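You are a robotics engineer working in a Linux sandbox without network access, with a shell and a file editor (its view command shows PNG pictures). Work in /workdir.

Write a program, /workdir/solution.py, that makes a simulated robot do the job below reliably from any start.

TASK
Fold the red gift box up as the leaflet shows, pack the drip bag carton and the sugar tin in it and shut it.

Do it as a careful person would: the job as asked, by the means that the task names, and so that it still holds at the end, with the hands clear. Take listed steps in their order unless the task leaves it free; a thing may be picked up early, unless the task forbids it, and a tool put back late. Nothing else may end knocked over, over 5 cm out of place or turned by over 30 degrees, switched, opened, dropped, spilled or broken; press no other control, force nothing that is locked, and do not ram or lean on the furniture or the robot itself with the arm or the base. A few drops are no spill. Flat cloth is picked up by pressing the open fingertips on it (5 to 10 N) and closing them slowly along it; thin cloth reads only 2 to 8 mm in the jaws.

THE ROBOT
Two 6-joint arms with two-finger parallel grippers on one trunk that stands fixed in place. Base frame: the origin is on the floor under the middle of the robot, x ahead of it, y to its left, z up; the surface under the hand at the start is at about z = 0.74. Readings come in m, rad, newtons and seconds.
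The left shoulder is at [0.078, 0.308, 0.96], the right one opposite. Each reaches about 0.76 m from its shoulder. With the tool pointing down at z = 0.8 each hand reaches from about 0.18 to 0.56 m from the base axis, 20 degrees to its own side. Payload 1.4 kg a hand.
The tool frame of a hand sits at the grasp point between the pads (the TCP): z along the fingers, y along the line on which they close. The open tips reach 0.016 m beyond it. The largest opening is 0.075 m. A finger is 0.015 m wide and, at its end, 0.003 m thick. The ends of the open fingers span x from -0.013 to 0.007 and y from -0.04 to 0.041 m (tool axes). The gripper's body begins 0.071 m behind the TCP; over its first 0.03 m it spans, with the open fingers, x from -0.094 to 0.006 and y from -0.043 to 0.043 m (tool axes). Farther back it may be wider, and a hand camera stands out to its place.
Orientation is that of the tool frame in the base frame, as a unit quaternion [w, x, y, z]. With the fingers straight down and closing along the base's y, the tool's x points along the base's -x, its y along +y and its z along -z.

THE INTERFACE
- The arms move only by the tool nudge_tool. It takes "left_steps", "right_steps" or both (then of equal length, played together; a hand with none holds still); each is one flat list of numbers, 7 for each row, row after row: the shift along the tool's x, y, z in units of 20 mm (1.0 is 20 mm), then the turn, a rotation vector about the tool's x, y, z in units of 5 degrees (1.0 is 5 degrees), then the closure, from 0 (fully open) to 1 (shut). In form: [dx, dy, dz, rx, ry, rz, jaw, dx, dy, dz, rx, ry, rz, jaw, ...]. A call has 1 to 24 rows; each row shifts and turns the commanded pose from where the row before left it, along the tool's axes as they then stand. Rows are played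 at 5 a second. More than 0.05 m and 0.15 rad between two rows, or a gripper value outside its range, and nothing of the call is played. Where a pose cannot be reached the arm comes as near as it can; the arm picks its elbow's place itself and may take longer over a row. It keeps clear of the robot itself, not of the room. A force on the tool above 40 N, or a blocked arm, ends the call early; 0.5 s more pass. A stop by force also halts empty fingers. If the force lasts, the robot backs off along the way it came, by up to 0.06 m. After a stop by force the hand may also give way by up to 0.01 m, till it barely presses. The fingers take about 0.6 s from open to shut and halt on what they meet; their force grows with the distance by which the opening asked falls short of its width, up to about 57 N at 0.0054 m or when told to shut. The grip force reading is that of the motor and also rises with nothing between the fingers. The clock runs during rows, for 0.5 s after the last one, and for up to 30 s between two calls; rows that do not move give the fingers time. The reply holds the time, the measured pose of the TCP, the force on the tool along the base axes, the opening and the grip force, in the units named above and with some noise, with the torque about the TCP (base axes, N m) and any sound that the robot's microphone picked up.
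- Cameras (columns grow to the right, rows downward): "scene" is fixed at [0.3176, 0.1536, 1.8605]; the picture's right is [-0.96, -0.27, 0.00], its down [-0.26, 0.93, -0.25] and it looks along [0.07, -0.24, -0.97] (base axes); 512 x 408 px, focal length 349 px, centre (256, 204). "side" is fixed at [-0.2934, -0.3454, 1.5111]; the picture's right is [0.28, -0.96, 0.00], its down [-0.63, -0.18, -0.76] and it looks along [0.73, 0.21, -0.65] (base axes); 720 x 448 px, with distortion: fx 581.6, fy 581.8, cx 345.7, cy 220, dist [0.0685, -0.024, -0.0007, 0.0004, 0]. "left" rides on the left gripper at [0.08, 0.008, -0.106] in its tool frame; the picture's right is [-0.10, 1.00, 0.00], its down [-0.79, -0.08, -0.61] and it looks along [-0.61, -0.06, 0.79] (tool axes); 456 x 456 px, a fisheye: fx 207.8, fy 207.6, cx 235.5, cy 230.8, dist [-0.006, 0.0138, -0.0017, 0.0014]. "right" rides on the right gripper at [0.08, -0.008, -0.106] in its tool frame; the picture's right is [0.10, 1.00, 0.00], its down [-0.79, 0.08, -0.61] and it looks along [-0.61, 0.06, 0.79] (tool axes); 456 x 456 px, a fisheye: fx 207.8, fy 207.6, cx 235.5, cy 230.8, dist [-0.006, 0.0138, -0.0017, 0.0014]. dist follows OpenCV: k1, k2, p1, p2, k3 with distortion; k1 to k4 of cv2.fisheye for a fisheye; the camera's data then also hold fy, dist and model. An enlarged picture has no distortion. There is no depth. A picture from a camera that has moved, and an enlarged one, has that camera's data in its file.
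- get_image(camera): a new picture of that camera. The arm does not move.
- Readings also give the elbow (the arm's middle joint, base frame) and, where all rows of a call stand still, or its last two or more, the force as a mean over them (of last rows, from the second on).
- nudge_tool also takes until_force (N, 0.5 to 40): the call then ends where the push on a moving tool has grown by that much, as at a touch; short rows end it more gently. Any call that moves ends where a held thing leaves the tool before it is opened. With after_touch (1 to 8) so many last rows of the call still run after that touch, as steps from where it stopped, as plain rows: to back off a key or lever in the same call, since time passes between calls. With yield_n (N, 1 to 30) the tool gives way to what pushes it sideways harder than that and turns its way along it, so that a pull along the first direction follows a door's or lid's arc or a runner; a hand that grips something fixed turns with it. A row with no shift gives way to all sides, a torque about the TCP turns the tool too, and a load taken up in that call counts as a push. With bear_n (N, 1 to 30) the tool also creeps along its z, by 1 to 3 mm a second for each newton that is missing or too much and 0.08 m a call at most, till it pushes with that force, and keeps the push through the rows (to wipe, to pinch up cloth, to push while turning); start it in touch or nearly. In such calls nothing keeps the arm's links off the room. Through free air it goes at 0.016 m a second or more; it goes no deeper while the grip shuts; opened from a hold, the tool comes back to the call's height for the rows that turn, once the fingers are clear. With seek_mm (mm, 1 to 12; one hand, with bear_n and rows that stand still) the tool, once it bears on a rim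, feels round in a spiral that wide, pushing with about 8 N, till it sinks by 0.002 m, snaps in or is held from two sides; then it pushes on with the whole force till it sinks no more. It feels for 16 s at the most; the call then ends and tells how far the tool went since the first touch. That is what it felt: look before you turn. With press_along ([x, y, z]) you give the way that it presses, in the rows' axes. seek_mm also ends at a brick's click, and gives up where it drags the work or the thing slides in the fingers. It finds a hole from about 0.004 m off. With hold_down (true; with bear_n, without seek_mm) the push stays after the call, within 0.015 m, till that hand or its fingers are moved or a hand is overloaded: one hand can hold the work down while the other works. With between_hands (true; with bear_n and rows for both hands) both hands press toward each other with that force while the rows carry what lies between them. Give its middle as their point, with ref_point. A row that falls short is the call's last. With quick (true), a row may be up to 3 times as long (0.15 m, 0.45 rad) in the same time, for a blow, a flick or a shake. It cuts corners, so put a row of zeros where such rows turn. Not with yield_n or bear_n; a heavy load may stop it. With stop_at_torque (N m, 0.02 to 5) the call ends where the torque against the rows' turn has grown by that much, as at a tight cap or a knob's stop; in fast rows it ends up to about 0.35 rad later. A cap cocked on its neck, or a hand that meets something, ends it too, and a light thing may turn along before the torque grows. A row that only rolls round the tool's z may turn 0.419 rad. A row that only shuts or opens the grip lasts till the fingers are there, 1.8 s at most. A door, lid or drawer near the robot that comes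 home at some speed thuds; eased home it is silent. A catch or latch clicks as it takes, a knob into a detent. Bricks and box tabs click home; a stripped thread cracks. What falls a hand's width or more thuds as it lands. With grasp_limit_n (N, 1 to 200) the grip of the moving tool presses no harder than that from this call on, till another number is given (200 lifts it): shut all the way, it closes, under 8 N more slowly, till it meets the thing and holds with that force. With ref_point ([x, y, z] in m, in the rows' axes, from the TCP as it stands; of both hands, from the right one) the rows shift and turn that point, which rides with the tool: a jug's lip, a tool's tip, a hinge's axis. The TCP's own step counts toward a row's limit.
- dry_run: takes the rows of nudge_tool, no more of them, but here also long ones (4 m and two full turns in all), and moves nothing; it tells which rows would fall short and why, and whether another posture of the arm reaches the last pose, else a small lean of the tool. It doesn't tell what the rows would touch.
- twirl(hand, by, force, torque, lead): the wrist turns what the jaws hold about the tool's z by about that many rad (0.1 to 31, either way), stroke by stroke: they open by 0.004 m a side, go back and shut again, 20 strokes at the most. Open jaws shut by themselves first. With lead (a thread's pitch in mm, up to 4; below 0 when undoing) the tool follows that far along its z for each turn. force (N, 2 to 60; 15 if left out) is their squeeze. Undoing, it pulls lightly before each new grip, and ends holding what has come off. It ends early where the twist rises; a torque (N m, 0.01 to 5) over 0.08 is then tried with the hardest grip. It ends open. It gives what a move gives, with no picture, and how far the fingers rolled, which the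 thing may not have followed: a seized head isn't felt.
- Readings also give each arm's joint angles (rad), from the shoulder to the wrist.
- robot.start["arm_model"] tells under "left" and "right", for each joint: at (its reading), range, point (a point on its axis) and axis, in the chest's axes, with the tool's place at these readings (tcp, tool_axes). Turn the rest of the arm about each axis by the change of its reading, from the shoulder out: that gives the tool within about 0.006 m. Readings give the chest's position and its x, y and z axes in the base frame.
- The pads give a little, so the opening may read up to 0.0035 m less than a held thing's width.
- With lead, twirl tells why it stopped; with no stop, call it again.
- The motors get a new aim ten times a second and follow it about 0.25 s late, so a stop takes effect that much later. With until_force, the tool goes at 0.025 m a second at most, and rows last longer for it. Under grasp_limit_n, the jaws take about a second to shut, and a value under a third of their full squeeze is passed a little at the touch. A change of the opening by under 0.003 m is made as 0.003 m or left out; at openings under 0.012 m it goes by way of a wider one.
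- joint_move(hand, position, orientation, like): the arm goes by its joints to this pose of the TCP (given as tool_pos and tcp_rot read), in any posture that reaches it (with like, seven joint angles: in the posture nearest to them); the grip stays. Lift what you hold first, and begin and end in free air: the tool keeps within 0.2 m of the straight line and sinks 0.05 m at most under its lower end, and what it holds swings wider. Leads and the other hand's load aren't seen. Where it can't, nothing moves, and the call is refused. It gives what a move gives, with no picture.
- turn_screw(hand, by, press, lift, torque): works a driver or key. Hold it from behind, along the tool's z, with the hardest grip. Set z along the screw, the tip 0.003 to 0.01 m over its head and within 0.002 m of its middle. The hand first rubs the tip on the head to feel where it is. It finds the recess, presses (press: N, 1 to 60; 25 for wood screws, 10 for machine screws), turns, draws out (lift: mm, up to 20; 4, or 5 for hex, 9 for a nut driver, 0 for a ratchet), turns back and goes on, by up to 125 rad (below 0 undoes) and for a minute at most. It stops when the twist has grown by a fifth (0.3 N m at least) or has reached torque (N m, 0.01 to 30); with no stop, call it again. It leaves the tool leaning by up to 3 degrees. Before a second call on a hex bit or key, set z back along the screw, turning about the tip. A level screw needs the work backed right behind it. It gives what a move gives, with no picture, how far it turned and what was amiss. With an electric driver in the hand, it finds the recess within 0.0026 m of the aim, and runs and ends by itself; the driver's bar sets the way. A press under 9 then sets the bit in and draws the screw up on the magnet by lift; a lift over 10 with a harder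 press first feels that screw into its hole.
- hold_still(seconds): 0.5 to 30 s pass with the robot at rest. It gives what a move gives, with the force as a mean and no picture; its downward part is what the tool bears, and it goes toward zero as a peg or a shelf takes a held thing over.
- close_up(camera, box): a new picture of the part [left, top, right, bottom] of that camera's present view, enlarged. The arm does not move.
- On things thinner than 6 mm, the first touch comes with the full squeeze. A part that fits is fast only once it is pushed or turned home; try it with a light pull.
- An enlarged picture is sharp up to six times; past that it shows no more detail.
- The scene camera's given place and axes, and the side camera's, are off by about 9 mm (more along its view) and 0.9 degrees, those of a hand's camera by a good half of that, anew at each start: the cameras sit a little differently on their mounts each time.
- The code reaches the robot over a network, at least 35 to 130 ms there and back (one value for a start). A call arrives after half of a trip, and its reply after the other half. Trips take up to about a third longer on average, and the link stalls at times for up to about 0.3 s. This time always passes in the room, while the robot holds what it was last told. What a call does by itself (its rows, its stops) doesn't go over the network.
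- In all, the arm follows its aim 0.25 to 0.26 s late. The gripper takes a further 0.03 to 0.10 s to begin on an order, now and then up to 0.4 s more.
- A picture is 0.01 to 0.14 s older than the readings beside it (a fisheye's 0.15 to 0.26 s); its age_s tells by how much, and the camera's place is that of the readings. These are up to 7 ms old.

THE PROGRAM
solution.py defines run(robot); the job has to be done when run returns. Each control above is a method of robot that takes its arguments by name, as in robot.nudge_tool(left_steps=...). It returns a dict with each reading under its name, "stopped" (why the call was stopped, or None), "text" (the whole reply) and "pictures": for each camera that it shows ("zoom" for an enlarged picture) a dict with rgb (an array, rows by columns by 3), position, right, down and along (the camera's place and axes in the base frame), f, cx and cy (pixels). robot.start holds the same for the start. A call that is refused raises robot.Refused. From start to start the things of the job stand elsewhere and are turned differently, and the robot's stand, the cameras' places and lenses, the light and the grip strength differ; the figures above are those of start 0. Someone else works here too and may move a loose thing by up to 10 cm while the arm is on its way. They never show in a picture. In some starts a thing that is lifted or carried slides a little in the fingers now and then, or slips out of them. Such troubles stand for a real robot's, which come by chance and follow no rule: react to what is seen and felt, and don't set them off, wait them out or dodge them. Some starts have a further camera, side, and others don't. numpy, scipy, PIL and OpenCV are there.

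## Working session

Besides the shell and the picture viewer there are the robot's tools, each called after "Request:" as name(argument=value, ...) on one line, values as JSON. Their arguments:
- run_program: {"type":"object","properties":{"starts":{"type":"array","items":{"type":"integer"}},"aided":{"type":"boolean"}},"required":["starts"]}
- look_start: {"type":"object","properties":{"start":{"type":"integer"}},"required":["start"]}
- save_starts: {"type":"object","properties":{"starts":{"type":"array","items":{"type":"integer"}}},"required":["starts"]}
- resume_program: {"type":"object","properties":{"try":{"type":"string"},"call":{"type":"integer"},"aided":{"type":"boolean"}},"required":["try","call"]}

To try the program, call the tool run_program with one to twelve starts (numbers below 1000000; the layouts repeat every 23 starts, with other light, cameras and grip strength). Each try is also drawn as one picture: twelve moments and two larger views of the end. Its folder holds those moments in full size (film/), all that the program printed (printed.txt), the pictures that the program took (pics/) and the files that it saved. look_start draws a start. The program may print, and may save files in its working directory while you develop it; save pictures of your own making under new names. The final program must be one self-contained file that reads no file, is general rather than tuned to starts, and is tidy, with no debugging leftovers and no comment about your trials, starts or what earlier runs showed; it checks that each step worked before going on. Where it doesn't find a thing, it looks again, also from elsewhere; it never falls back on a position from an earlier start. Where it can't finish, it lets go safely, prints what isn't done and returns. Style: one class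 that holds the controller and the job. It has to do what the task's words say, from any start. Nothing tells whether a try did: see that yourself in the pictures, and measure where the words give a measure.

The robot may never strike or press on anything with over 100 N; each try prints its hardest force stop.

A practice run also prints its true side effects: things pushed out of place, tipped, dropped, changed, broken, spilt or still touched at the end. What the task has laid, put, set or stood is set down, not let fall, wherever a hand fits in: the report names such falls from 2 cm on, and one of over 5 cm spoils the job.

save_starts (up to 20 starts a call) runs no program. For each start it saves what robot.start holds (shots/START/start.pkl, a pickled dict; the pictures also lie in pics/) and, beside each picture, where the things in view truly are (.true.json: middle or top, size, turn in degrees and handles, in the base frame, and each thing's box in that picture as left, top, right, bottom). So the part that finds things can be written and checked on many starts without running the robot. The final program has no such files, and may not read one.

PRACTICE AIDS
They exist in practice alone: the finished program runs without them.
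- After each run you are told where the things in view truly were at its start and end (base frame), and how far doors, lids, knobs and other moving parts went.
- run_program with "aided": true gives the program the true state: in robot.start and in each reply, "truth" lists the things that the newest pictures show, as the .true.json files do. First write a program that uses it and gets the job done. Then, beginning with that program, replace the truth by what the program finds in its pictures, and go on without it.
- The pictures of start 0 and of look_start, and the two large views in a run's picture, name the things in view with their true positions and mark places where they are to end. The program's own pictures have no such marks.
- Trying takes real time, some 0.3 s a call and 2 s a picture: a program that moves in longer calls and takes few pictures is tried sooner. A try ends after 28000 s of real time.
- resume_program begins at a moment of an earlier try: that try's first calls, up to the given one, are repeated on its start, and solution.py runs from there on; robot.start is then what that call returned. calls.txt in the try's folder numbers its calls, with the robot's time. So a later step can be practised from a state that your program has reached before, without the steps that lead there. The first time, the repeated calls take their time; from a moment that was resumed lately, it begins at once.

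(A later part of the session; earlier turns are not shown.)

```bash
cd /workdir && cat src/h_walls.py src/i_sides.py dev.py
```

```text
    # ------------------------------------------------------------ ways to fold a panel

    def on_panel(self, name, angle, radius, aside=0.):
        """A point in a panel folded to this angle, the way from its crease to that point, and the way it folds."""
        panel = PANELS[name]
        R, t = frames({**self.box, name: angle})[name]
        return R @ (panel.crease + radius * panel.out + aside * abs(cross(panel.out, UP))) + t, R @ panel.out, R[:, 2]

    def against(self, name, angle, radius, aside, R, force=0., step=6):
        """A waypoint at which the shut fingertips push on the outside of a panel folded to this angle."""
        p, _, normal = self.on_panel(name, angle, radius, aside)
        return way(p - (HALF + abs(normal @ R[:, :2]) @ [6, 2.5]) * normal, R, 0, force * normal, step)

    def hold_down(self, arm, p, R, force, height=90):
        self.move(arm, *self.over(arm, p, R, 0, height), way(p + 12 * UP, step=15), way(p, step=5),
                  way(force=self.along(*force), step=12))

    def lift_edge(self, arm, name, length, aside, camera, angle, push):
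        """Sets a flat run of panels aslant: one finger's pad presses on its cut edge and rolls up with it."""
        out = self.on_panel(name, 0, length)[1]

        def at_edge(a, off=NONE, push=0., lift=0., step=5.):
            edge, radial, normal = self.on_panel(name, a, length, aside)
            R = tool(self.box['yaw'] + camera, azimuth(out), max(12 - a, -10))
            finger = R[:, 1] * np.sign(R[:, 1] @ out) * 17
            return way(edge - HALF * normal - finger + off, R, 34, lift * normal - push * radial, step)

        landing = at_edge(0, 8 * out)
        self.move(arm, *self.over(arm, landing.p, landing.R, 34, 90), at_edge(0, 8 * out + 12 * UP, step=20))
        self.move(arm, landing, way(rest=2), at_edge(0, 8 * out, 0, -3), at_edge(0, NONE, 2, -2.5, 3),
                  at_edge(0, NONE, max(push, 7), -2.5))
        self.move(arm, at_edge(0, NONE, push, -1))
        give = (arm.p - self.felt(arm)) @ out
        for a in np.arange(4, angle + 1, 4):
            self.move(arm, at_edge(a, NONE, push, .5, 2.5))
            if (arm.p - self.felt(arm)) @ self.on_panel(name, a, 0)[1] > give + 5:
                break
        self.wait(10)
        self.move(arm, at_edge(a, NONE, 3, 0, 10), at_edge(a, 30 * out, step=15))

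    def overfold(self, arm, name, radius, aside, turn, start, goal, force, dwell):
        """Pushes a panel round to well past its place, holds it there for its crease to set, and lets it back."""
        def touching(a, push=0., step=6):
            return self.against(name, a, radius, aside, turn(a), push, step)

        self.move(arm, *[touching(a, force * share) for a, share in zip(np.linspace(start, goal - 25, 9), np.linspace(.2, 1, 9))])
        for _ in range(12):
            normal = self.on_panel(name, goal - 10, 0)[2]
            short = np.degrees((touching(goal).p - self.felt(arm)) @ normal / radius)
            if short < 2 or force > 23:
                break
            force = max(force, self.push(arm) @ normal + .5)
            self.move(arm, touching(goal - max(0, short - 25), force, 4))
        self.tell('overfolded', int(short), int(force))
        self.wait(dwell)
        self.move(arm, *[touching(goal - back, min(force, 5) * share, 8)
                         for back, share in ((10, .7), (25, .4), (40, .2), (55, 0), (70, 0), (85, 0))])

    # ------------------------------------------------------------ front and back wall

    def pinch(self, arm):
        """Shuts the fingers slowly on a panel."""
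        self.move(arm, *[way(opening=opening) for opening in np.linspace(arm.opening, 0, 8)], way(rest=3))
        if self.gap(arm) > 4.5:
            raise Setback('the fingers did not shut on one panel')

    def raise_front(self, fore, hind):
        """Rocks the blank on its creased back so that the front wall lifts, takes that and bends it over."""
        camera = 90 + 90 * hind.sign

        def gripped(tilt, angle, opening, back=0., step=10):
            crease = np.array([-20. * hind.sign, 54 - 108 * cos(tilt), 108 * sin(tilt)])
            p = crease + (26 + back) * np.array([0, -cos(angle), sin(angle)])
            R = rz(self.box['yaw']) @ rx(90 - angle) @ tool(camera, camera, 28)
            return way(self.at(*p), R, opening, step=step)

        before = gripped(17, 22, 60, 75, 20)
        self.move(fore, *self.over(fore, before.p, before.R, 60, 90), before)
        self.hold_down(hind, self.at(0, 150, HALF), self.hand(camera, 90, 20), (0, 0, -5))
        self.tell('rocked')
        self.move(fore, gripped(17, 22, 60))
        self.park(hind)
        self.pinch(fore)
        self.tell('gripped', self.gap(fore), self.reading[fore.name+'_grip_force'])
        self.move(fore, *[gripped(0, angle, 0) for angle in np.linspace(45, 125, 7)])
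        self.wait(4)
        self.move(fore, *[gripped(0, angle, 0) for angle in (105, 85, 72)], way(opening=30, rest=4),
                  gripped(0, 72, 30, 60))

    def push_front_over(self, fore, hind, goal):
        camera, aside = 90 + 90 * hind.sign, -22 * hind.sign

        def turn(a):
            return self.hand(camera, -90, np.interp(a, [60, 130], [48, 25]))

        self.move(fore, *self.reach(fore, self.against('front', 40, 48, aside, turn(0)).p, turn(0)))
        self.hold_down(hind, self.at(aside, 36, HALF), self.hand(camera, 90, 30), (0, 0, -18))
        self.overfold(fore, 'front', 48, aside, turn, 50, goal, 4, 8)

    def draw_back_up(self, hind):
        """Takes the tuck flap and draws the back wall upright by it. It springs back to about half of that."""
        camera = 90 + 90 * hind.sign

        def gripped(opening=0, pull=0., away=0., step=12, **angles):
            box = {**self.box, **angles}
            R, t = frames(box)['tuck']
            turn = rz(box['yaw']) @ rx(max(box['back'] + box['lid'] + box['tuck'], 28) - 90) @ tool(camera, camera, 25)
            return way(R @ [0, 236, 0] + t - away * turn[:, 2], turn, opening, pull * (R[:, 1] + R[:, 2] / 2), step)

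        height = gripped().p[2] - self.box['z']
        back = self.box['back'] + max(0, 30 - height) / 3.1
        before = gripped(60, away=70, step=20, back=back)
        self.move(hind, *self.over(hind, before.p, before.R, 60, 130), before,
                  way(gripped(back=back).p + self.along(0, 62), step=10), gripped(60, step=8, back=back))
        self.pinch(hind)
        self.tell('gripped', self.gap(hind))
        self.move(hind, *[gripped(pull=3, back=a, lid=10, tuck=-3) for a in np.linspace(22, 92, 6)])
        self.tell('up')
        self.wait(15)
        self.move(hind, *[gripped(back=a, lid=9, tuck=0) for a in (75, 60, 45)], way(opening=30, rest=4),
                  gripped(30, away=70, back=45, lid=9, tuck=0))

    def push_back_over(self, hind, goal):
        def turn(a):
            return self.hand(90 + 90 * hind.sign, 90, np.interp(a, [60, 130], [63, 42]))

        self.move(hind, way(self.at(0, 290, 90), turn(0), 0), way(self.at(0, 250, 36), step=20),
                  way(self.at(0, 130, 30), step=15))
        self.overfold(hind, 'back', 53, 0, turn, 40, goal, 4, 8)
        self.move(hind, way(self.at(0, 240, 50), step=15))

    def turn_box(self, arm, goal):
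        """Slides the box to a new pose by its front wall."""
        def gripped(share, opening=0, away=0., step=12):
            box = {**self.box, **{key: self.box[key] + share * wrap(goal[key] - self.box[key], period)
                                  for key, period in (('x', 4000), ('y', 4000), ('yaw', 360))}}
            R = rz(box['yaw']) @ tool(90 + 90 * arm.sign, 90 + 90 * arm.sign, 35)
            return way(self.at(-25 * arm.sign, -55, 26, box) - away * R[:, 2], R, opening, step=step)

        above = gripped(0, 50, 70, 20)
        self.move(arm, way([300, 150 * arm.sign, self.box['z'] + 250], above.R, 50),
                  way([*gripped(0, away=130).p[:2], self.box['z'] + 240]), above, gripped(0, 50))
        self.pinch(arm)
        self.tell('gripped')
        self.move(arm, *map(gripped, np.linspace(0, 1, 7)[1:]))
        self.tell('turned')
        self.move(arm, way(opening=30, rest=4), gripped(1, 30, 80))
        self.box.update(goal)

    # ------------------------------------------------------------ ears and side walls

    def sided(self, arm, camera, toward, lean):
        """A turn of the right hand at the box's right side, or its mirror image for the left."""
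        return self.hand(*[90 + (90 - angle) * arm.sign for angle in (camera, toward)], lean)

    def beside(self, arm, x, y, z):
        """A point of the box frame, with x toward this arm's side."""
        return self.at(-arm.sign * x, y, z)

    def stand_by(self, arm, height=110):
        self.move(arm, *self.rise(arm, height), way(self.beside(arm, 200, -20, height + 10)))

    def hold_floor(self, arm, force=(0, 0, -15)):
        self.hold_down(arm, self.beside(arm, 35, 8, HALF + 3), self.sided(arm, -15, -30, 37), force, 100)

    def ear_turn(self, arm, wall, angle=0):
        if wall == 'front':
            return self.sided(arm, -158, 3, 32)
        return self.sided(arm, *[np.interp(angle, [0, 80], ends) for ends in ((-100, -158), (-5, -48), (63, 42))])

    def fold_ear(self, arm, wall, goal):
        sign = 1 if wall == 'back' else -1
        self.move(arm, *self.reach(arm, self.beside(arm, 115, 112 * sign, 18), self.ear_turn(arm, wall)),
                  way(self.beside(arm, 119, 65 * sign, 16), step=12))
        self.overfold(arm, f'{arm.name} {wall} ear', 36, 69 * sign, lambda a: self.ear_turn(arm, wall, a), -5, goal, 1.5, 5)

    def nudge_wall(self, arm, wall):
        """Pushes the front or back wall in as far as its ears let it."""
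        sign = 1 if wall == 'back' else -1
        outside = self.beside(arm, 80, 80 * sign, 25)
        self.move(arm, *self.reach(arm, outside, self.ear_turn(arm, wall)),
                  way(outside + self.along(0, -19 * sign), force=self.along(0, -3 * sign), step=5, rest=2), way(outside, step=3))

    def across_side(self, arm, x, z, lean, opening, force=(0, 0), step=7):
        """A waypoint that puts the inner finger's tip at a place in the side wall's cross section."""
        R = rz(self.box['yaw']) @ ry(-arm.sign * lean) @ tool(-90, -90, 28)
        p = self.beside(arm, x + opening / 2 * cos(lean), -8, z - opening / 2 * sin(lean))
        return way(p, R, opening, self.along(-arm.sign * force[0], 0, force[1]), step)

    def under_side(self, arm, *angles, inset=0):
        radii = np.interp(angles, [10, 20, 35, 50], [108, 103, 99, 97]) - inset
        return [self.across_side(arm, 96 + r * cos(a), r * sin(a), 38, max(0, a - 35), (-sin(a), cos(a)))
                for a, r in zip(angles, radii)]

    def raise_side(self, arm):
        """Scoops a slanting side up. It springs back half way."""
        above = self.across_side(arm, 235, 20, 38, 0, step=20)
        self.move(arm, *self.over(arm, above.p, above.R, 0, 70), above)
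        self.move(arm, self.across_side(arm, 235, 6, 38, 0, step=12), self.across_side(arm, 208, 6, 38, 0, step=5),
                  *self.under_side(arm, 10, 20, 35, 50, 65, 80, 92, 100, 80, 60, 45))

    def roll_side(self, arm):
        """Rolls a side's inner wall over the ears and squeezes its tabs into their slots."""
        def rolled(a, radius, push, draw=0):
            x, z = 93 + radius * cos(a) + 2 * sin(a), 59 + radius * sin(a) - 2 * cos(a)
            lean = np.interp(a, [180, 220, 245], [38, 24, 8])
            return self.across_side(arm, x, z, lean, max((99 - x) / cos(lean), 50 * (a < 180)),
                                    ((draw * cos(a) - push * sin(a)) * (a < 180), push * cos(a) + draw * sin(a)), 5)

        self.move(arm, *self.under_side(arm, 35), *self.under_side(arm, 35, 50, 65, 80, 92, inset=13))
        self.move(arm, *[rolled(a, 25, np.interp(a, [105, 220], [2, 6])) for a in np.linspace(105, 220, 9)])
        self.wait(8)
        self.tell('top')
        self.move(arm, *[rolled(a, radius, 4, 2) for a, radius in ((225, 32), (235, 36), (245, 36))])
        self.move(arm, *[self.across_side(arm, min(96 - opening, 90), 24, 0, opening, (0, -4), 4) for opening in (18, 0)],
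                  way(rest=4))
        self.tell('squeezed', self.gap(arm))
        self.move(arm, way(opening=14, rest=3), way(opening=35, rest=3))

    def press_ridge(self, arm):
        self.hold_down(arm, self.beside(arm, 86, -10, 61), self.sided(arm, -10, -110, 20), (0, 0, -20), 95)


# ================================================================ DEV ONLY
import pickle, sys, time, builtins, traceback, glob, copy
sys.path.insert(0, '/workdir')
np.set_printoptions(suppress=True, linewidth=220, precision=1)
def log(*a):
    with open('log.txt', 'a') as f: builtins.print(*a, file=f)
TN = {'front wall': 'front', 'back wall': 'back', 'lid': 'lid', 'tuck flap': 'tuck'}
for _s in ('left', 'right'):
    for _a, _b in (('front ear', 'front ear'), ('back ear', 'back ear'), ('outer wall', 'outer'), ('wall top', 'top'), ('inner wall', 'inner'), ('lid wing', 'wing')): TN[f'{_s} {_a}'] = f'{_s} {_b}'
def short(n): return ''.join(w[0] for w in n.split()).upper() if ' ' in n else n
class Proxy:
    def __init__(s, robot): s._r = robot; s.n = 0; s.start = robot.start; s.Refused = robot.Refused; s.T = {}; s.heard = []; s.note(robot.start)
    def note(s, r):
        for t in r.get('truth', []): s.T[TN.get(t['name'].replace('red gift box ', ''), t['name'])] = t
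        if r.get('stopped'): log('   STOPPED', s.n, r['stopped'])
        for l in r.get('text', '').split('\n'):
            if 'short' in l: log('   SHORT', s.n, l[:260])
            if re.search('click|thud|sound|heard|crack', l): log('   HEARD', s.n, l[:160])
        for k in r:
            if 'sound' in k or 'hear' in k: log('   SOUND', s.n, k, r[k])
    def __getattr__(s, k):
        def f(**kw):
            s.n += 1; r = getattr(s._r, k)(**kw); s.note(r); return r
        return f
class Dev(GiftPacker):
    verbose = False
    def angles(s): return {k: t['now'] for k, t in s.robot.T.items() if 'now' in t and k in PANELS}
    def tell(s, *a):
        T = s.robot.T; b = T.get('red gift box'); pose = ''
        if b and hasattr(s, 'gauge'): pose = 'dbox %s' % (np.r_[rz(-s.box['yaw']) @ (np.array(b['centre']) * 1000 + s.gauge[:3] - s.at(0, 0)), wrap(b['yaw'] + s.gauge[3] - s.box['yaw']), b['tilt']].round().astype(int))
        if pose == getattr(s, 'oldpose', ''): pose = ''
        else: s.oldpose = pose
        A = s.angles(); old = getattr(s, 'told', {}); s.told = {k: v if abs(v - old.get(k, 0)) > .9 else old.get(k, 0) for k, v in A.items()}
        log(f'[{s.robot.n}]', *a, pose, ' '.join(f'{short(k)}={v:.0f}' for k, v in sorted(A.items()) if abs(v - old.get(k, 0)) > .9))
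    def set_gauge(s):
        b = s.robot.T.get('red gift box')
        if b: s.gauge = np.r_[s.at(0, 0) - np.array(b['centre']) * 1000, wrap(s.box['yaw'] - b['yaw'])]; log('gauge', s.gauge)
    def cheat(s): s.box.update(s.angles())
    def relocate(s):
        b = s.robot.T['red gift box']; x, y, _ = np.array(b['centre']) * 1000 + s.gauge[:3]; s.box.update(x=x, y=y, yaw=b['yaw'] + s.gauge[3]); s.cheat()
    def loc(s, p): return rz(-s.box['yaw']) @ (p - s.at(0, 0))
    def order(s, arm):
        r = super().order(arm); m = solve(arm, arm.p, arm.R, arm.q)[1]
        if m > 3 and m > getattr(s, 'miss', (0,))[0]: s.miss = (int(m), arm.name, arm.p.round().tolist(), arm.q.round(2).tolist())
        return r
    def play(s, plans, **kw):
        ok = super().play(plans, **kw)
        if hasattr(s, 'miss'): log('   IK MISS', s.robot.n, s.miss); del s.miss
        if s.verbose: s.tell(*[f'{a.name[0]} {s.loc(a.p).round().astype(int)} e{(s.loc(s.felt(a)) - s.loc(a.p)).round().astype(int)} F{(rz(-s.box["yaw"]) @ s.push(a)).round().astype(int)} o{s.gap(a):.0f}' for a, _ in plans])
        return ok
    split = False
    def move(s, arm, *points, **kw):
        if not s.split: return super().move(arm, *points, **kw)
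        k = next((i for i, p in enumerate(points) if p.step <= s.split), len(points) - 1)
        return all([GiftPacker.move(s, arm, *points[:k + 1], **kw)] + [GiftPacker.move(s, arm, p, **kw) for p in points[k + 1:]])
    def shot(s, p=(0, 0, 40), r=170):
        v = s.side; P = s.at(*p); s.enlarged('side', v, project(v, P), r * v.focus[0] / norm(P - v.p))
    def save(s, name):
        d = copy.deepcopy({k: v for k, v in s.__dict__.items() if k not in ('robot', 'reading', 'verbose', 'split')})
        for v in [v for x in d['sessions'] for _, v, _ in x.sights] + [z[0] for a in d['arms'] for z in a.sightings]: v.image = None
        for v in [d['scene'], d['side']] + [a.view for a in d['arms']]:
            if v: v.image = np.zeros(v.image.shape[:2], bool)
        pickle.dump((d, s.robot.n, s.robot.T), open(f'{name}.pkl', 'wb')); s.tell('SAVED', name, 't=%.0f' % s.reading['t'], 'real %.0f' % (time.time() - T0))
T0 = time.time()
def begin(robot, state=None):
    P = Proxy(robot)
    if state is None:
        s = Dev(P); s.side = make_view(robot.start['pictures']['side']) if 'side' in robot.start['pictures'] else None; return s
    run, name = state.split('/')
    d, P.n, T = pickle.load(open(glob.glob(f'/workdir/runs/{run}*/{name}.pkl')[0], 'rb')); P.T = {**T, **P.T}
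    s = Dev.__new__(Dev); s.__dict__.update(d); s.robot = P; s.reading = robot.start
    for a in s.arms:
        if len(a.aim) == 2: a.aim = a.sent = (*a.aim, a.opening)
    return s
def run(robot):
    try: main(robot)
    except Exception: log(traceback.format_exc()[-900:])
def need(s, name, lo, hi):
    v = s.angles()[name]
    if not lo <= v <= hi: s.shot(); raise Trouble(f'{name}={v}')
```

```bash
cd /workdir && cat src/b_arm.py src/d_see.py
```

```text
# ---------------------------------------------------------------- arms

TIP = np.array([0., 0., 16.])
WIDE = 75.
JOINTS = [0, 1, 3, 4, 5, 6]
STIFFNESS = np.array([80e3, 80e3, 80e3, 10e3, 10e3, 10e3])      # N mm per rad
FRICTION = np.array([.004, .007, .007, .006, .005, .005])        # rad by which a joint trails
FLEX = np.radians([.04, .04, .04, .2, .2, .2]) / 1000            # rad per N mm, past the motor
PLAY = np.radians(.12)
LINK_WEIGHTS = np.array([14.7, 9.8, 4.4, 3.9, 7.4])
# Spread of what is calibrated: joint zeros, tilt and shift of the stand, turn and shift of the camera.
ERROR_SPREAD = np.r_[np.radians([.7, 1, 1, 2, 2, 2, .5, 1.5]), 5, 4, 3, np.radians([.5, .5, .5]), 6, 6, 6]


def chain(arm, q):
    """The fingertips' pose and the joints' places and axes, by the maker's model."""
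    R, t = np.eye(3), NONE
    points, axes = np.zeros((6, 3)), np.zeros((6, 3))
    for i in range(6):
        points[i], axes[i] = R @ arm.points[i] + t, R @ arm.axes[i]
        R = R @ rot(arm.axes[i] * (q[i] - arm.zero[i]))
        t = points[i] - R @ arm.points[i]
    return R @ arm.tip + t, R @ arm.turn, points, axes


def solve(arm, p, R, q=None):
    """Link angles that bring the fingertips to a pose, and by how much they miss it.

    At a joint's limit the hand gives up its lean rather than its place.
    """
    tilt = rot([*arm.errors[6:8], 0])
    p, R = arm.points[0] + tilt.T @ (p - arm.points[0] - arm.errors[8:11]), tilt.T @ R
    low, high = arm.low + arm.errors[:6] + .03, arm.high + arm.errors[:6] - .03
    if q is None:
        q = np.array([np.radians(azimuth(p - arm.points[0])) * arm.axes[0, 2], .7, 1.3, 1.1, 1.57, 0.])
        _, now, _, axes = chain(arm, q)
        q[5] = np.clip(rotvec(R @ now.T) @ axes[5], low[5], high[5])
    for _ in range(30):
        at, now, points, axes = chain(arm, q)
        miss = np.r_[p - at, 200 * rotvec(R @ now.T)]
        J = np.r_[cross(axes, at - points).T, 200 * axes.T]
        step = np.linalg.solve(J.T @ J + 10 * np.eye(6), J.T @ miss)
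        free = np.where(step > 0, q < high, q > low)
        if not free.all():
            J, weights = J * free, np.repeat([1, .03], 3)
            step = np.linalg.solve((J.T * weights) @ J + 10 * np.eye(6), J.T @ (weights * miss))
        q = np.clip(q + step * min(1, .4 / (abs(step).max() + 1e-9)), low, high)
        if norm(step) < 2e-4:
            break
    return q, norm(miss)


def levers(arm, q):
    p, _, points, axes = chain(arm, q)
    return cross(axes, p - points)


def slack(arm, q, lag, force=NONE):
    """How far the links stand off their motors, by weight, play and the fingertips' push."""
    p, R, points, axes = chain(arm, q)
    centres = np.array([points[1:3].mean(0), points[2:4].mean(0), points[4], points[5], p + R @ [-30, 0, -116]])
    torque = np.triu(cross(centres[None] - points[:, None], axes[:, None])[..., 2], -1) @ LINK_WEIGHTS
    torque -= cross(axes, p - points) @ force
    return FLEX * torque + PLAY * np.tanh(torque / 100 - 1.5 * lag / FRICTION * (np.arange(6) == 0))


def true_pose(arm, q, errors):
    p, R = chain(arm, q + errors[:6])[:2]
    tilt = rot([*errors[6:8], 0])
    return arm.points[0] + errors[8:11] + tilt @ (p - arm.points[0]), tilt @ R


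def camera_pose(arm, q, errors):
    p, R = true_pose(arm, q, errors)
    return p + R @ (arm.camera[0] + errors[14:17]), R @ rot(errors[11:14]) @ arm.camera[1]


def finger_points(opening, sides):
    """Points on the edges of the fingers, from between their tips, in the tool's axes."""
    z = -np.arange(0., 75, 2)
    heel = np.interp(-z, [0, 61, 74], [-6, -56, -90])
    thickness = np.interp(-z, [0, 28, 74], [2.5, 7, 23])
    return np.concatenate([np.c_[x + 0 * z, side * (opening / 2 + y + 0 * z), z]
                           for side in sides for x in (6, heel) for y in (0, thickness)])


# ---------------------------------------------------------------- pictures

def redness(colours):
    return (colours[..., 0] - colours[..., 1]) / (colours[..., 0] + 10)


def is_warm(colours):
    return colours[..., 0] - colours[..., 2] > .2 * colours[..., 0] + 8


def make_view(picture):
    image = cv2.GaussianBlur(np.asarray(picture['rgb'], np.float32), (0, 0), .7)
    warm = redness(image[is_warm(image)])
    card, table = warm[warm > .41], warm[warm <= .41]
    return SimpleNamespace(
        image=image, p=np.array(picture['position']) * 1000,
        R=from_axes(picture['right'], picture['down'], picture['along']),
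        focus=np.array([picture['f'], picture.get('fy', picture['f'])]),
        centre=np.array([picture['cx'], picture['cy']]) - .5,
        fisheye=np.r_[np.array(picture['dist'])[::-1], 1] if picture.get('model') == 'fisheye' else None,
        limit=(np.median(card) + np.median(table)) / 2 if min(len(card), len(table)) > 200 else .41)


def through_lens(view, local):
    if view.fisheye is None:
        return local[..., :2] / np.maximum(local[..., 2:], 1) * view.focus + view.centre
    radius = norm(local[..., :2]) + 1e-9
    angle = np.arctan2(radius, local[..., 2])
    return local[..., :2] * (angle * np.polyval(view.fisheye, angle ** 2) / radius)[..., None] * view.focus + view.centre


def project(view, points):
    return through_lens(view, (points - view.p) @ view.R)


def pick(image, pixels):
    pixels = np.clip(pixels, -9, 9999).astype(np.float32)
    return cv2.remap(image, pixels[..., 0], pixels[..., 1], cv2.INTER_LINEAR)


def silhouette(view, points, faces):
    mask = np.zeros(view.image.shape[:2], np.uint8)
    for side in (-HALF, 0, HALF):
        pixels = np.round(np.clip(project(view, points + side * faces), -999, 1999) * 8).astype(np.int32)
        for outline in np.split(pixels, np.nonzero(np.diff(OWNER))[0] + 1):
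            cv2.fillPoly(mask, [outline], 1, shift=3)
    return mask


def find_outline(view, placed, reach):
    """Where the card's outline lies in a view, within so many pixels of where the model has it.

    Gives the rim points found, how many pixels each lies farther out, and the pixels for each mm moved.
    """
    points, outward, faces = rims(placed)
    mask = silhouette(view, points, faces)
    pixels = project(view, points)
    slopes = np.stack([project(view, points + step) - pixels for step in np.eye(3) / 10], -1) * 10
    normals = unit(dot(slopes, cross(outward, faces)[:, None]))[:, ::-1] * [1, -1]
    normals *= np.sign(dot(dot(slopes, outward[:, None]), normals))[:, None]
    gains = (slopes * normals[..., None]).sum(1)
    points = points + HALF * np.sign(dot(gains, faces))[:, None] * faces
    pixels = project(view, points)
    index = np.nonzero(~pick(mask, pixels[:, None] + normals[:, None] * np.arange(2, 6)[:, None]).any(1))[0]
    if not len(index):
        return index, points[index], np.zeros(0), gains[index]

    steps = np.arange(-reach - 4, reach + 4.1, .5)
    colours = pick(view.image, pixels[index, None] + normals[index, None] * steps[:, None])
    red = redness(colours)
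    ground = (red < view.limit) & (is_warm(colours) | (colours[..., 0] > 120))
    mean = np.full((1, 8), 1 / 8, np.float32)
    within = cv2.filter2D(np.clip((red - view.limit) / .08, -1, 1).astype(np.float32), -1, mean, anchor=(7, 0))
    beyond = cv2.filter2D(ground.astype(np.float32) * 2 - 1, -1, mean, anchor=(0, 0))
    best = (within + beyond - .4 * abs(steps) / (reach + 1))[:, 8:-8].argmax(1) + 8
    rows = np.arange(len(index))
    across = colours[rows[:, None], best[:, None] + np.arange(-7, 8)]
    across = across - across[:, -2:].mean(1, keepdims=True)
    card = across[:, :2].mean(1, keepdims=True)
    share = np.clip(dot(across, card) / (dot(card, card) + 1e-6), 0, 1)
    good = (within[rows, best] > .5) & (beyond[rows, best] > .5)
    index = index[good]
    return index, points[index], (steps[best] + (share.sum(1) - 7.5) / 2)[good], gains[index]


def fit_box(box, spread, views, reaches=(12, 8, 5, 3, 2)):
    """Fits the figures named in spread, and the cameras within their own spread, to the card's outline.

    Gives the box and the doubt left in each figure. The views are corrected in place.
    """
    box, keys = dict(box), list(spread)
    prior = np.concatenate([[spread[key] for key in keys]] + [view.spread for view in views]) ** -2.
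    total = np.zeros(len(prior))
    for reach in reaches:
        placed, rows, misses = frames(box), [], []
        for n, view in enumerate(views):
            index, points, miss, gains = find_outline(view, placed, reach)
            row = np.zeros((len(index), len(prior)))
            for i, key in enumerate(keys):
                row[:, i] = dot(gains, motion(placed, key, points, index))
            row[:, len(keys) + 6 * n:][:, :6] = -np.c_[gains, cross(points - view.p, gains)]
            view.support = (abs(miss) < 1).sum()
            rows.append(row)
            misses.append(miss)
        J, miss = np.concatenate(rows), np.concatenate(misses)
        step = np.zeros(len(prior))
        for scale in np.geomspace(reach, reach / 4, 5):
            weights = 1 / (1 + ((miss - J @ step) / scale) ** 2) ** 2 / (1 + 2 * scale) ** 2
            information = (J.T * weights) @ J + np.diag(prior)
            step = np.linalg.solve(information, J.T @ (weights * miss) - prior * total)
        total += step
        for key, change in zip(keys, step):
            box[key] += change
        for view, change in zip(views, step[len(keys):].reshape(-1, 6)):
            view.p, view.R = view.p + change[:3], rot(change[3:]) @ view.R
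    return box, np.linalg.inv(information)


def camera_spread(shift, turn):
    return np.repeat([shift, np.radians(turn)], 3)


def table_grid(z, cell):
    x, y = np.meshgrid(np.arange(0., 960, cell), np.arange(-680., 680, cell))
    return np.stack([x, y, np.full_like(x, z)], -1)


def search_blank(view, z, cell=4):
    """The place and turn of the flat blank that fit a view best, and how well, from 0 to 1."""
    grid = table_grid(z, cell)
    colours = pick(view.image, project(view, grid))
    evidence = np.where(redness(colours) > view.limit, 1, -1. * is_warm(colours)).astype(np.float32)
    best, size = (0, 0, 0, 0), 320 // cell
    for yaw in range(-180, 180, 3):
        shape = np.zeros((2 * size + 1,) * 2, np.float32)
        for panel in PANELS.values():
            cv2.fillPoly(shape, [np.round(panel.outline @ rz(yaw)[:2, :2].T / cell + size).astype(np.int32)], 1)
        kernel = 2 * shape - cv2.dilate(shape, np.ones((9, 9)))
        _, score, _, (i, j) = cv2.minMaxLoc(cv2.filter2D(evidence, -1, kernel, borderType=cv2.BORDER_CONSTANT))
        best = max(best, (score / abs(kernel).sum(), *grid[j, i, :2], yaw))
    return best


def finger_ends(opening):
    return np.array([[5.8, side * (opening / 2 + 1.7), -1.5] for side in (-1, 1)])


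def find_finger_ends(view, camera, opening):
    """The pixels at which the two open fingers end, in an enlarged picture of the hand's own camera."""
    warmth = view.image[..., 0] - view.image[..., 2]
    dark = (warmth < np.maximum(.5 * cv2.dilate(warmth, np.ones((31, 31))), 15)).astype(np.float32)
    found = []
    for side, end in zip((-1, 1), finger_ends(opening)):
        corners = end + [[0, 0, 0], [0, 4 * side, -20], [0, -1.7 * side, -20], [-25, -1.7 * side, -20]]
        pixels = through_lens(view, (corners - camera[0]) @ camera[1])
        shape = np.zeros((61, 61), np.float32)
        cv2.fillConvexPoly(shape, cv2.convexHull((pixels - pixels[0] + 30).astype(np.int32)), 1)
        score = cv2.filter2D(dark, -1, shape / shape.sum() - (1 - shape) / (1 - shape).sum() * 2)
        rows, columns = np.indices(score.shape)
        score[np.hypot(columns - pixels[0, 0], rows - pixels[0, 1]) > .17 * view.focus[0]] = -1
        _, best, _, (u, v) = cv2.minMaxLoc(score)
        near = (dark > 0) & (abs(columns - u) < 12) & (abs(rows - v) < 15)
        if best < .45 or not near.any():
            return None
        top = rows[near].min()
        found.append([columns[near & (rows < top + 4)].mean(), top - .5])
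    return np.array(found)
```

```bash
cd /workdir && cat src/f_look.py src/g_drag.py src/k_lid.py; ls runs | tail -15; ./L 051 | tail -40; tail -25 solution.py
```

```text
    # ------------------------------------------------------------ looking

    def enlarged(self, camera, view, pixel, half):
        height, width = view.image.shape[:2]
        half = min(half, height / 2 - 1)
        u, v = np.clip(pixel, half, [width - half, height - half])
        frame = [int(u - half), int(v - half), int(u + half), int(v + half)]
        return make_view(self.robot.close_up(camera=camera, box=frame)['pictures']['zoom'])

    def scene_view(self, p=None, radius=0):
        """A picture from above: all of it, or enlarged around a point."""
        if p is None:
            view = make_view(self.robot.get_image(camera='scene')['pictures']['scene'])
        else:
            half = radius * self.scene.focus[0] / ((p - self.scene.p) @ self.scene.R[:, 2])
            view = self.enlarged('scene', self.scene, project(self.scene, p), half)
        view.p, view.R = view.p + self.scene_errors[:3], rot(self.scene_errors[3:]) @ view.R
        view.spread = camera_spread(.5, .02)
        return view

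    def hand_view(self, arm):
        self.reading = self.robot.hold_still(seconds=.5)
        view = make_view(self.robot.get_image(camera=arm.name)['pictures'][arm.name])
        view.links = self.links(arm, arm.force)
        view.p, view.R = camera_pose(arm, view.links, arm.errors)
        view.spread = camera_spread(.8, .2)
        return view

    def find_blank(self):
        for _ in range(3):
            score, x, y, yaw = search_blank(self.scene_view(), self.box['z'])
            if score > .5:
                self.box.update(x=x, y=y, yaw=yaw)
                view = self.scene_view(self.at(0, 70), 250)
                self.box = fit_box(self.box, dict(x=20, y=20, yaw=10), [view])[0]
                return view
            self.park(*self.arms)
        raise Trouble('the flat box was not found')

    def calibrate(self, stations):
        """Learns how the arms and cameras are off, by looking at the flat blank from several stations."""
        for _ in range(3):
            view = self.find_blank()
            view.spread = camera_spread(15, 1.5)
            session = SimpleNamespace(box=dict(self.box), sights=[], shift=np.zeros(3))
            session.sights.append((None, view, fit_box(self.box, {}, [view], (5, 3, 2))[1]))
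            self.sessions.append(session)
            middle = np.clip(self.at(0, 60), [390, -50, 0], [440, 50, 1000])
            for arm in self.arms:
                for x, y, z, camera, toward, lean in stations:
                    R = tool(camera * arm.sign, toward * arm.sign, lean)
                    self.move(arm, way(middle + [x, y * arm.sign, z], R, WIDE, step=40))
                    self.sight_blank(arm, session)
                self.park(arm)
            before = dict(self.box)
            self.find_blank()
            if norm(self.at(0, 200) - self.at(0, 200, box=before)) + norm(self.at(0, 0) - self.at(0, 0, box=before)) < 6:
                return
            self.sessions.pop()
        raise Trouble('the flat box does not lie still')

    def sight_blank(self, arm, session):
        view = self.hand_view(arm)
        if len(arm.sightings) < 3:
            zoom = self.enlarged(arm.name, arm.view, through_lens(arm.view, -arm.camera[0] @ arm.camera[1]),
                                 .45 * arm.view.focus[0])
            ends = find_finger_ends(zoom, arm.camera, self.gap(arm))
            if ends is not None:
                arm.sightings.append((zoom, self.gap(arm), ends))
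        turn = rz(session.box['yaw'] - self.box['yaw'])
        view.p, view.R = self.at(0, 0, box=session.box) + turn @ (view.p - self.at(0, 0)), turn @ view.R
        view.spread = camera_spread(15, 4)
        doubt = fit_box(session.box, {}, [view], (35, 28, 20, 14, 9, 5, 3, 2))[1]
        if view.support > 70:
            session.sights.append((arm, view, doubt + np.diag(camera_spread(.4, .1) ** 2)))
            self.adjust()

    def adjust(self):
        """Finds the errors of both arms and of the scene camera, and the table's height, that explain all sights."""
        size = len(ERROR_SPREAD)
        spread = np.r_[ERROR_SPREAD, ERROR_SPREAD, camera_spread(12, .9), 15, [50] * 3 * len(self.sessions)]
        whiten = {id(view): np.linalg.inv(np.linalg.cholesky(doubt))
                  for session in self.sessions for _, view, doubt in session.sights}

        def unpack(scaled):
            left, right, scene, height, shifts = np.split(scaled * spread, [size, 2 * size, 2 * size + 6, 2 * size + 7])
            return {'left': left, 'right': right}, scene, 741.5 + height[0], shifts.reshape(-1, 3)

        def misfit(scaled):
            errors, scene, z, shifts = unpack(scaled)
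            groups = []
            for session, (x, y, yaw) in zip(self.sessions, shifts):
                origin, back = self.at(0, 0, box=session.box), rz(-yaw)
                for arm, view, _ in session.sights:
                    p, R = (camera_pose(arm, view.links, errors[arm.name]) if arm else
                            (self.scene.p + scene[:3], rot(scene[3:]) @ self.scene.R))
                    p = origin + back @ (p - [origin[0] + x, origin[1] + y, z])
                    groups.append(whiten[id(view)] @ np.r_[p - view.p, rotvec(back @ R @ view.R.T)])
            for arm in self.arms:
                p, R = arm.camera[0] + errors[arm.name][14:], rot(errors[arm.name][11:14]) @ arm.camera[1]
                groups += [(through_lens(zoom, (finger_ends(gap) - p) @ R) - ends).ravel()
                           for zoom, gap, ends in arm.sightings]
            return np.concatenate([group / (1 + group @ group / 16) ** .3 for group in groups] + [scaled])

        guess = np.r_[self.left.errors, self.right.errors, self.scene_errors, self.box['z'] - 741.5,
                      np.concatenate([session.shift for session in self.sessions])]
        errors, self.scene_errors, z, shifts = unpack(least_squares(misfit, guess / spread, ftol=1e-3, max_nfev=25).x)
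        self.left.errors, self.right.errors = errors['left'], errors['right']
        for session, shift in zip(self.sessions, shifts):
            session.shift = shift
        self.box.update({key: session.box[key] + change for key, change in zip(('x', 'y', 'yaw'), shift)}, z=z)

    # ------------------------------------------------------------ bringing the blank within reach

    def on_the_way(self, goal, share):
        """The blank's pose that far along toward a goal, turning about the middle of its outline."""
        yaw = self.box['yaw'] + share * wrap(goal['yaw'] - self.box['yaw'])
        x, y, _ = (1 - share) * self.at(0, 60) + share * self.at(0, 60, box=goal) - rz(yaw) @ [0, 60, 0]
        return dict(self.box, x=x, y=y, yaw=yaw)

    def drag_turn(self, arm, p):
        toward = azimuth(arm.points[0] - p)
        return tool(toward + 30 * arm.sign, toward - 25 * arm.sign, 27)

    def choose_spots(self, poses):
        """Two spots of the blank that the hands can follow farthest through these poses, and how far."""
        spots = np.array([(x, y) for x in (-190, -130, -65, 0, 65, 130, 190) for y in (-25, 25)]
                         + [(x, y) for x in (-55, 0, 55) for y in (-80, 85, 140, 190, 240)], float)
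        tracks = np.array([[self.at(*spot, box=pose) for pose in poses] for spot in spots])
        room = [np.minimum(560 - norm((tracks - arm.points[0])[..., :2]), tracks[..., 0] - 300) for arm in self.arms]
        apart = tracks[:, None] - tracks[None]
        margin = np.minimum(np.minimum(room[0][:, None], room[1][None]),
                            np.minimum(apart[..., 1] - 110, (norm(apart) - 260) / 2))
        score = np.clip(np.minimum.accumulate(margin, -1), -1, 60)
        score = (100 * (score >= 0) + score / len(poses)).sum(-1)
        i, j = np.unravel_index(score.argmax(), score.shape)
        return spots[[i, j]], (np.minimum.accumulate(margin[i, j]) >= 0).sum()

    def drag_blank(self, goal):
        """Slides the flat blank to a pose under the fingertips of both hands."""
        for _ in range(7):
            if norm(self.at(0, 0) - self.at(0, 0, box=goal)) < 15 and abs(wrap(goal['yaw'] - self.box['yaw'])) < 6:
                return
            poses = [self.on_the_way(goal, share) for share in np.linspace(0, 1, 17)]
            spots, count = self.choose_spots(poses)
            tracks = np.array([[self.at(*spot, HALF, pose) for pose in poses[:max(count, 2)]] for spot in spots])
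            for arm, track in zip(self.arms, tracks):
                R = self.drag_turn(arm, track[0])
                self.move(arm, *self.over(arm, track[0], R, 0, 90), way(track[0] + 15 * UP))
            pairs = [[way(track[0], step=6) for track in tracks], [way(force=-8 * UP, step=6)] * 2]
            for i in range(1, tracks.shape[1]):
                pairs.append([way(track[i], self.drag_turn(arm, track[i]), force=3 * unit(track[i] - track[i - 1]) - 8 * UP,
                                  step=20) for arm, track in zip(self.arms, tracks)])
            self.move_both(*pairs)
            self.move_both([way(self.felt(arm), force=-4 * UP, step=6) for arm in self.arms])
            self.move_both([way(arm.p + 40 * UP, step=10) for arm in self.arms])
            self.park(*self.arms)
            self.find_blank()
        raise Trouble('the flat box could not be slid within reach')

    # ------------------------------------------------------------ the lid

    def on_tuck(self, arm, lid, tuck=0., opening=0, away=0., press=0., step=12):
        """A waypoint that has the tuck flap between the fingers, from this arm's side."""
        placed = frames({**self.box, 'lid': lid, 'tuck': tuck})
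        R, t = placed['tuck']
        camera, slope = 90 + 90 * arm.sign, self.box['back'] + lid + tuck
        turn = rz(self.box['yaw']) @ rx(slope - 90) @ rz(arm.sign * max(0, 108 - slope) * .45) @ tool(camera, camera, 63)
        return way(R @ [-45 * arm.sign, 238, 0] + t - away * turn[:, 2], turn, opening, -press * placed['lid'][0][:, 1], step)

    def hold_corner(self, arm):
        self.hold_down(arm, self.beside(arm, 88, -38, 63), self.sided(arm, 0, -70, 50), (0, 0, -12), 110)

    def fold_wing(self, arm, goal):
        def turn(a):
            return self.sided(arm, *[np.interp(a, [0, 130], ends) for ends in ((-100, -150), (-10, -70), (63, 63))])

        name = f'{arm.name} wing'
        self.stand_by(arm)
        self.move(arm, *self.reach(arm, self.against(name, -35, 45, 175, turn(0)).p, turn(0)))
        self.overfold(arm, name, 37, 175, turn, -10, goal, 2.5, 5)
        self.stand_by(arm, 150)

    def fold_flaps(self):
        """Folds the lid's wings, while each hand in turn holds the lid upright, and then its tuck flap."""
        left, right = self.arms
        self.hold_corner(left)
        entry = self.on_tuck(right, self.box['lid'])
        self.move(right, *self.reach(right, entry.p, entry.R, 65, 150))
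        self.move(right, *[self.on_tuck(right, lid, opening=opening)
                           for lid, opening in zip(np.linspace(self.box['lid'], 18, 6), np.linspace(65, 20, 6))])
        self.box['lid'] = 18
        self.pinch(right)
        self.move(right, self.on_tuck(right, 18, press=7, step=6))
        self.tell('upright')
        self.fold_wing(left, 160)
        self.tell('wing'); self.shot((0,30,100),200)
        entry = self.on_tuck(left, 18)
        self.move(left, *self.reach(left, entry.p, entry.R, 40))
        self.pinch(left)
        self.move(left, self.on_tuck(left, 18, press=7, step=6))
        self.move(right, way(step=6), way(opening=40, rest=3), self.on_tuck(right, 18, opening=40, away=130))
        self.tell('handed')
        self.fold_wing(right, 160)
        self.move(right, way(self.beside(right, 190, 40, 170)))
        self.tell('wing')
        self.move(left, *[self.on_tuck(left, 18 - .42 * tuck, tuck, press=6) for tuck in np.linspace(15, 102, 7)])
        self.tell('tuck'); self.shot((0,30,100),200)
        self.wait(5)
        self.move(left, *[self.on_tuck(left, -25, tuck, press=2) for tuck in (80, 58)], way(opening=30, rest=4),
                  self.on_tuck(left, -25, 58, 30, 90))

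    def shut_lid(self):
        """Lowers the lid under one hand while the other steers the tuck flap in behind the front wall."""
        left, right = self.arms
        ahead = self.sided(left, 0, -35, 42)

        def on_lid(lid, force=2.5):
            R = self.sided(right, -100, -8, np.interp(lid, [-10, 50], [68, 45]))
            return self.against('lid', lid, 52, 62, R, force, 6)

        def at_tuck(lid, tuck, force):
            self.box['lid'] = lid
            return self.against('tuck', tuck, 30, -25, ahead, force, 5)

        self.hold_corner(left)
        behind = on_lid(self.box['lid'] - 28, 0)
        self.move(right, *self.reach(right, behind.p, behind.R, height=130))
        self.move(right, *[on_lid(lid, force) for lid, force in zip(np.linspace(self.box['lid'], 38, 5), np.linspace(0, 2.5, 5))])
        self.tell('lid held')
        self.move(left, way(at_tuck(38, 45, 0).p + self.along(-15, -50, 15), ahead, 0, step=20), at_tuck(38, 45, 0))
        for lid, tuck, force in ((42, 70, 1), (47, 90, 2), (52, 108, 3), (57, 113, 3), (63, 113, 3), (69, 108, 3)):
            self.move_both((at_tuck(lid, tuck, force), on_lid(lid)))
        self.shot()
        self.move(left, way(step=4), way(left.p - 80 * ahead[:, 2], step=15))
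        for lid, force in ((76, 4), (83, 6), (90, 8), (90, 14)):
            self.move(right, on_lid(lid, force))
        self.wait(8)
        self.move(right, *self.rise(right, 140))
037_start1
038_start1
039_start1
040_start1
041_start1
042_start1
043_start1
044_start1
045_start1
046_start1
047_start1
048_start1
049_start1
050_start1
051_start1
[231] r [177 -8 57] e[-1 -1 5] F[-2 2 -2] o0 RO=38
[232] r [166 -8 49] e[-2 -1 5] F[-2 2 -2] o0 
[233] r [156 -8 60] e[-3 1 6] F[-1 1 0] o15 RO=50
[234] r [143 -8 67] e[-2 2 6] F[-2 1 -2] o30 RO=63
[235] r [128 -8 69] e[-2 3 7] F[-2 1 -2] o44 RO=76 RT=18
[236] r [116 -8 66] e[0 3 5] F[-3 2 -3] o57 RO=86 RT=19
[237] r [108 -8 68] e[-4 0 4] F[-1 0 0] o50 RO=90
[238] r [102 -8 66] e[-2 1 4] F[-3 1 -3] o50 RI=8 RT=26
[239] r [97 -8 63] e[-2 1 4] F[-3 1 -3] o50 RI=12 RT=33
[240] r [93 -8 59] e[-2 1 3] F[-2 0 -3] o50 RI=14 RT=46
[241] r [89 -8 53] e[-1 0 3] F[-2 1 -5] o50 RT=56
[242] r [88 -8 47] e[-2 1 3] F[-1 1 -5] o50 RI=16 RT=69
[243] r [84 -8 46] e[0 1 6] F[-4 3 -11] o37 RI=14 RO=88 RT=79
[244] r [84 -8 42] e[-2 1 12] F[-5 5 -14] o34 
[245] r [86 -8 39] e[-4 1 17] F[-7 7 -18] o31 
T0 = time.time()
def begin(robot, state=None):
    P = Proxy(robot)
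    if state is None:
        s = Dev(P); s.side = make_view(robot.start['pictures']['side']) if 'side' in robot.start['pictures'] else None; return s
    run, name = state.split('/')
    d, P.n, T = pickle.load(open(glob.glob(f'/workdir/runs/{run}*/{name}.pkl')[0], 'rb')); P.T = {**T, **P.T}
    s = Dev.__new__(Dev); s.__dict__.update(d); s.robot = P; s.reading = robot.start
    for a in s.arms:
        if len(a.aim) == 2: a.aim = a.sent = (*a.aim, a.opening)
    return s
def run(robot):
    try: main(robot)
    except Exception: log(traceback.format_exc()[-900:])
def need(s, name, lo, hi):
    v = s.angles()[name]
    if not lo <= v <= hi: s.shot(); raise Trouble(f'{name}={v}')
def main(robot):
    s=begin(robot,'048/raised'); L,F=s.left,s.right; s.relocate()
    s.verbose=True; s.split=8
    def stop(t): s.shot((90,0,60),110); raise Trouble('x')
    s.wait=stop
    s.shot((130,0,60),130)
    try: s.roll_side(F)
    except Trouble: pass
```

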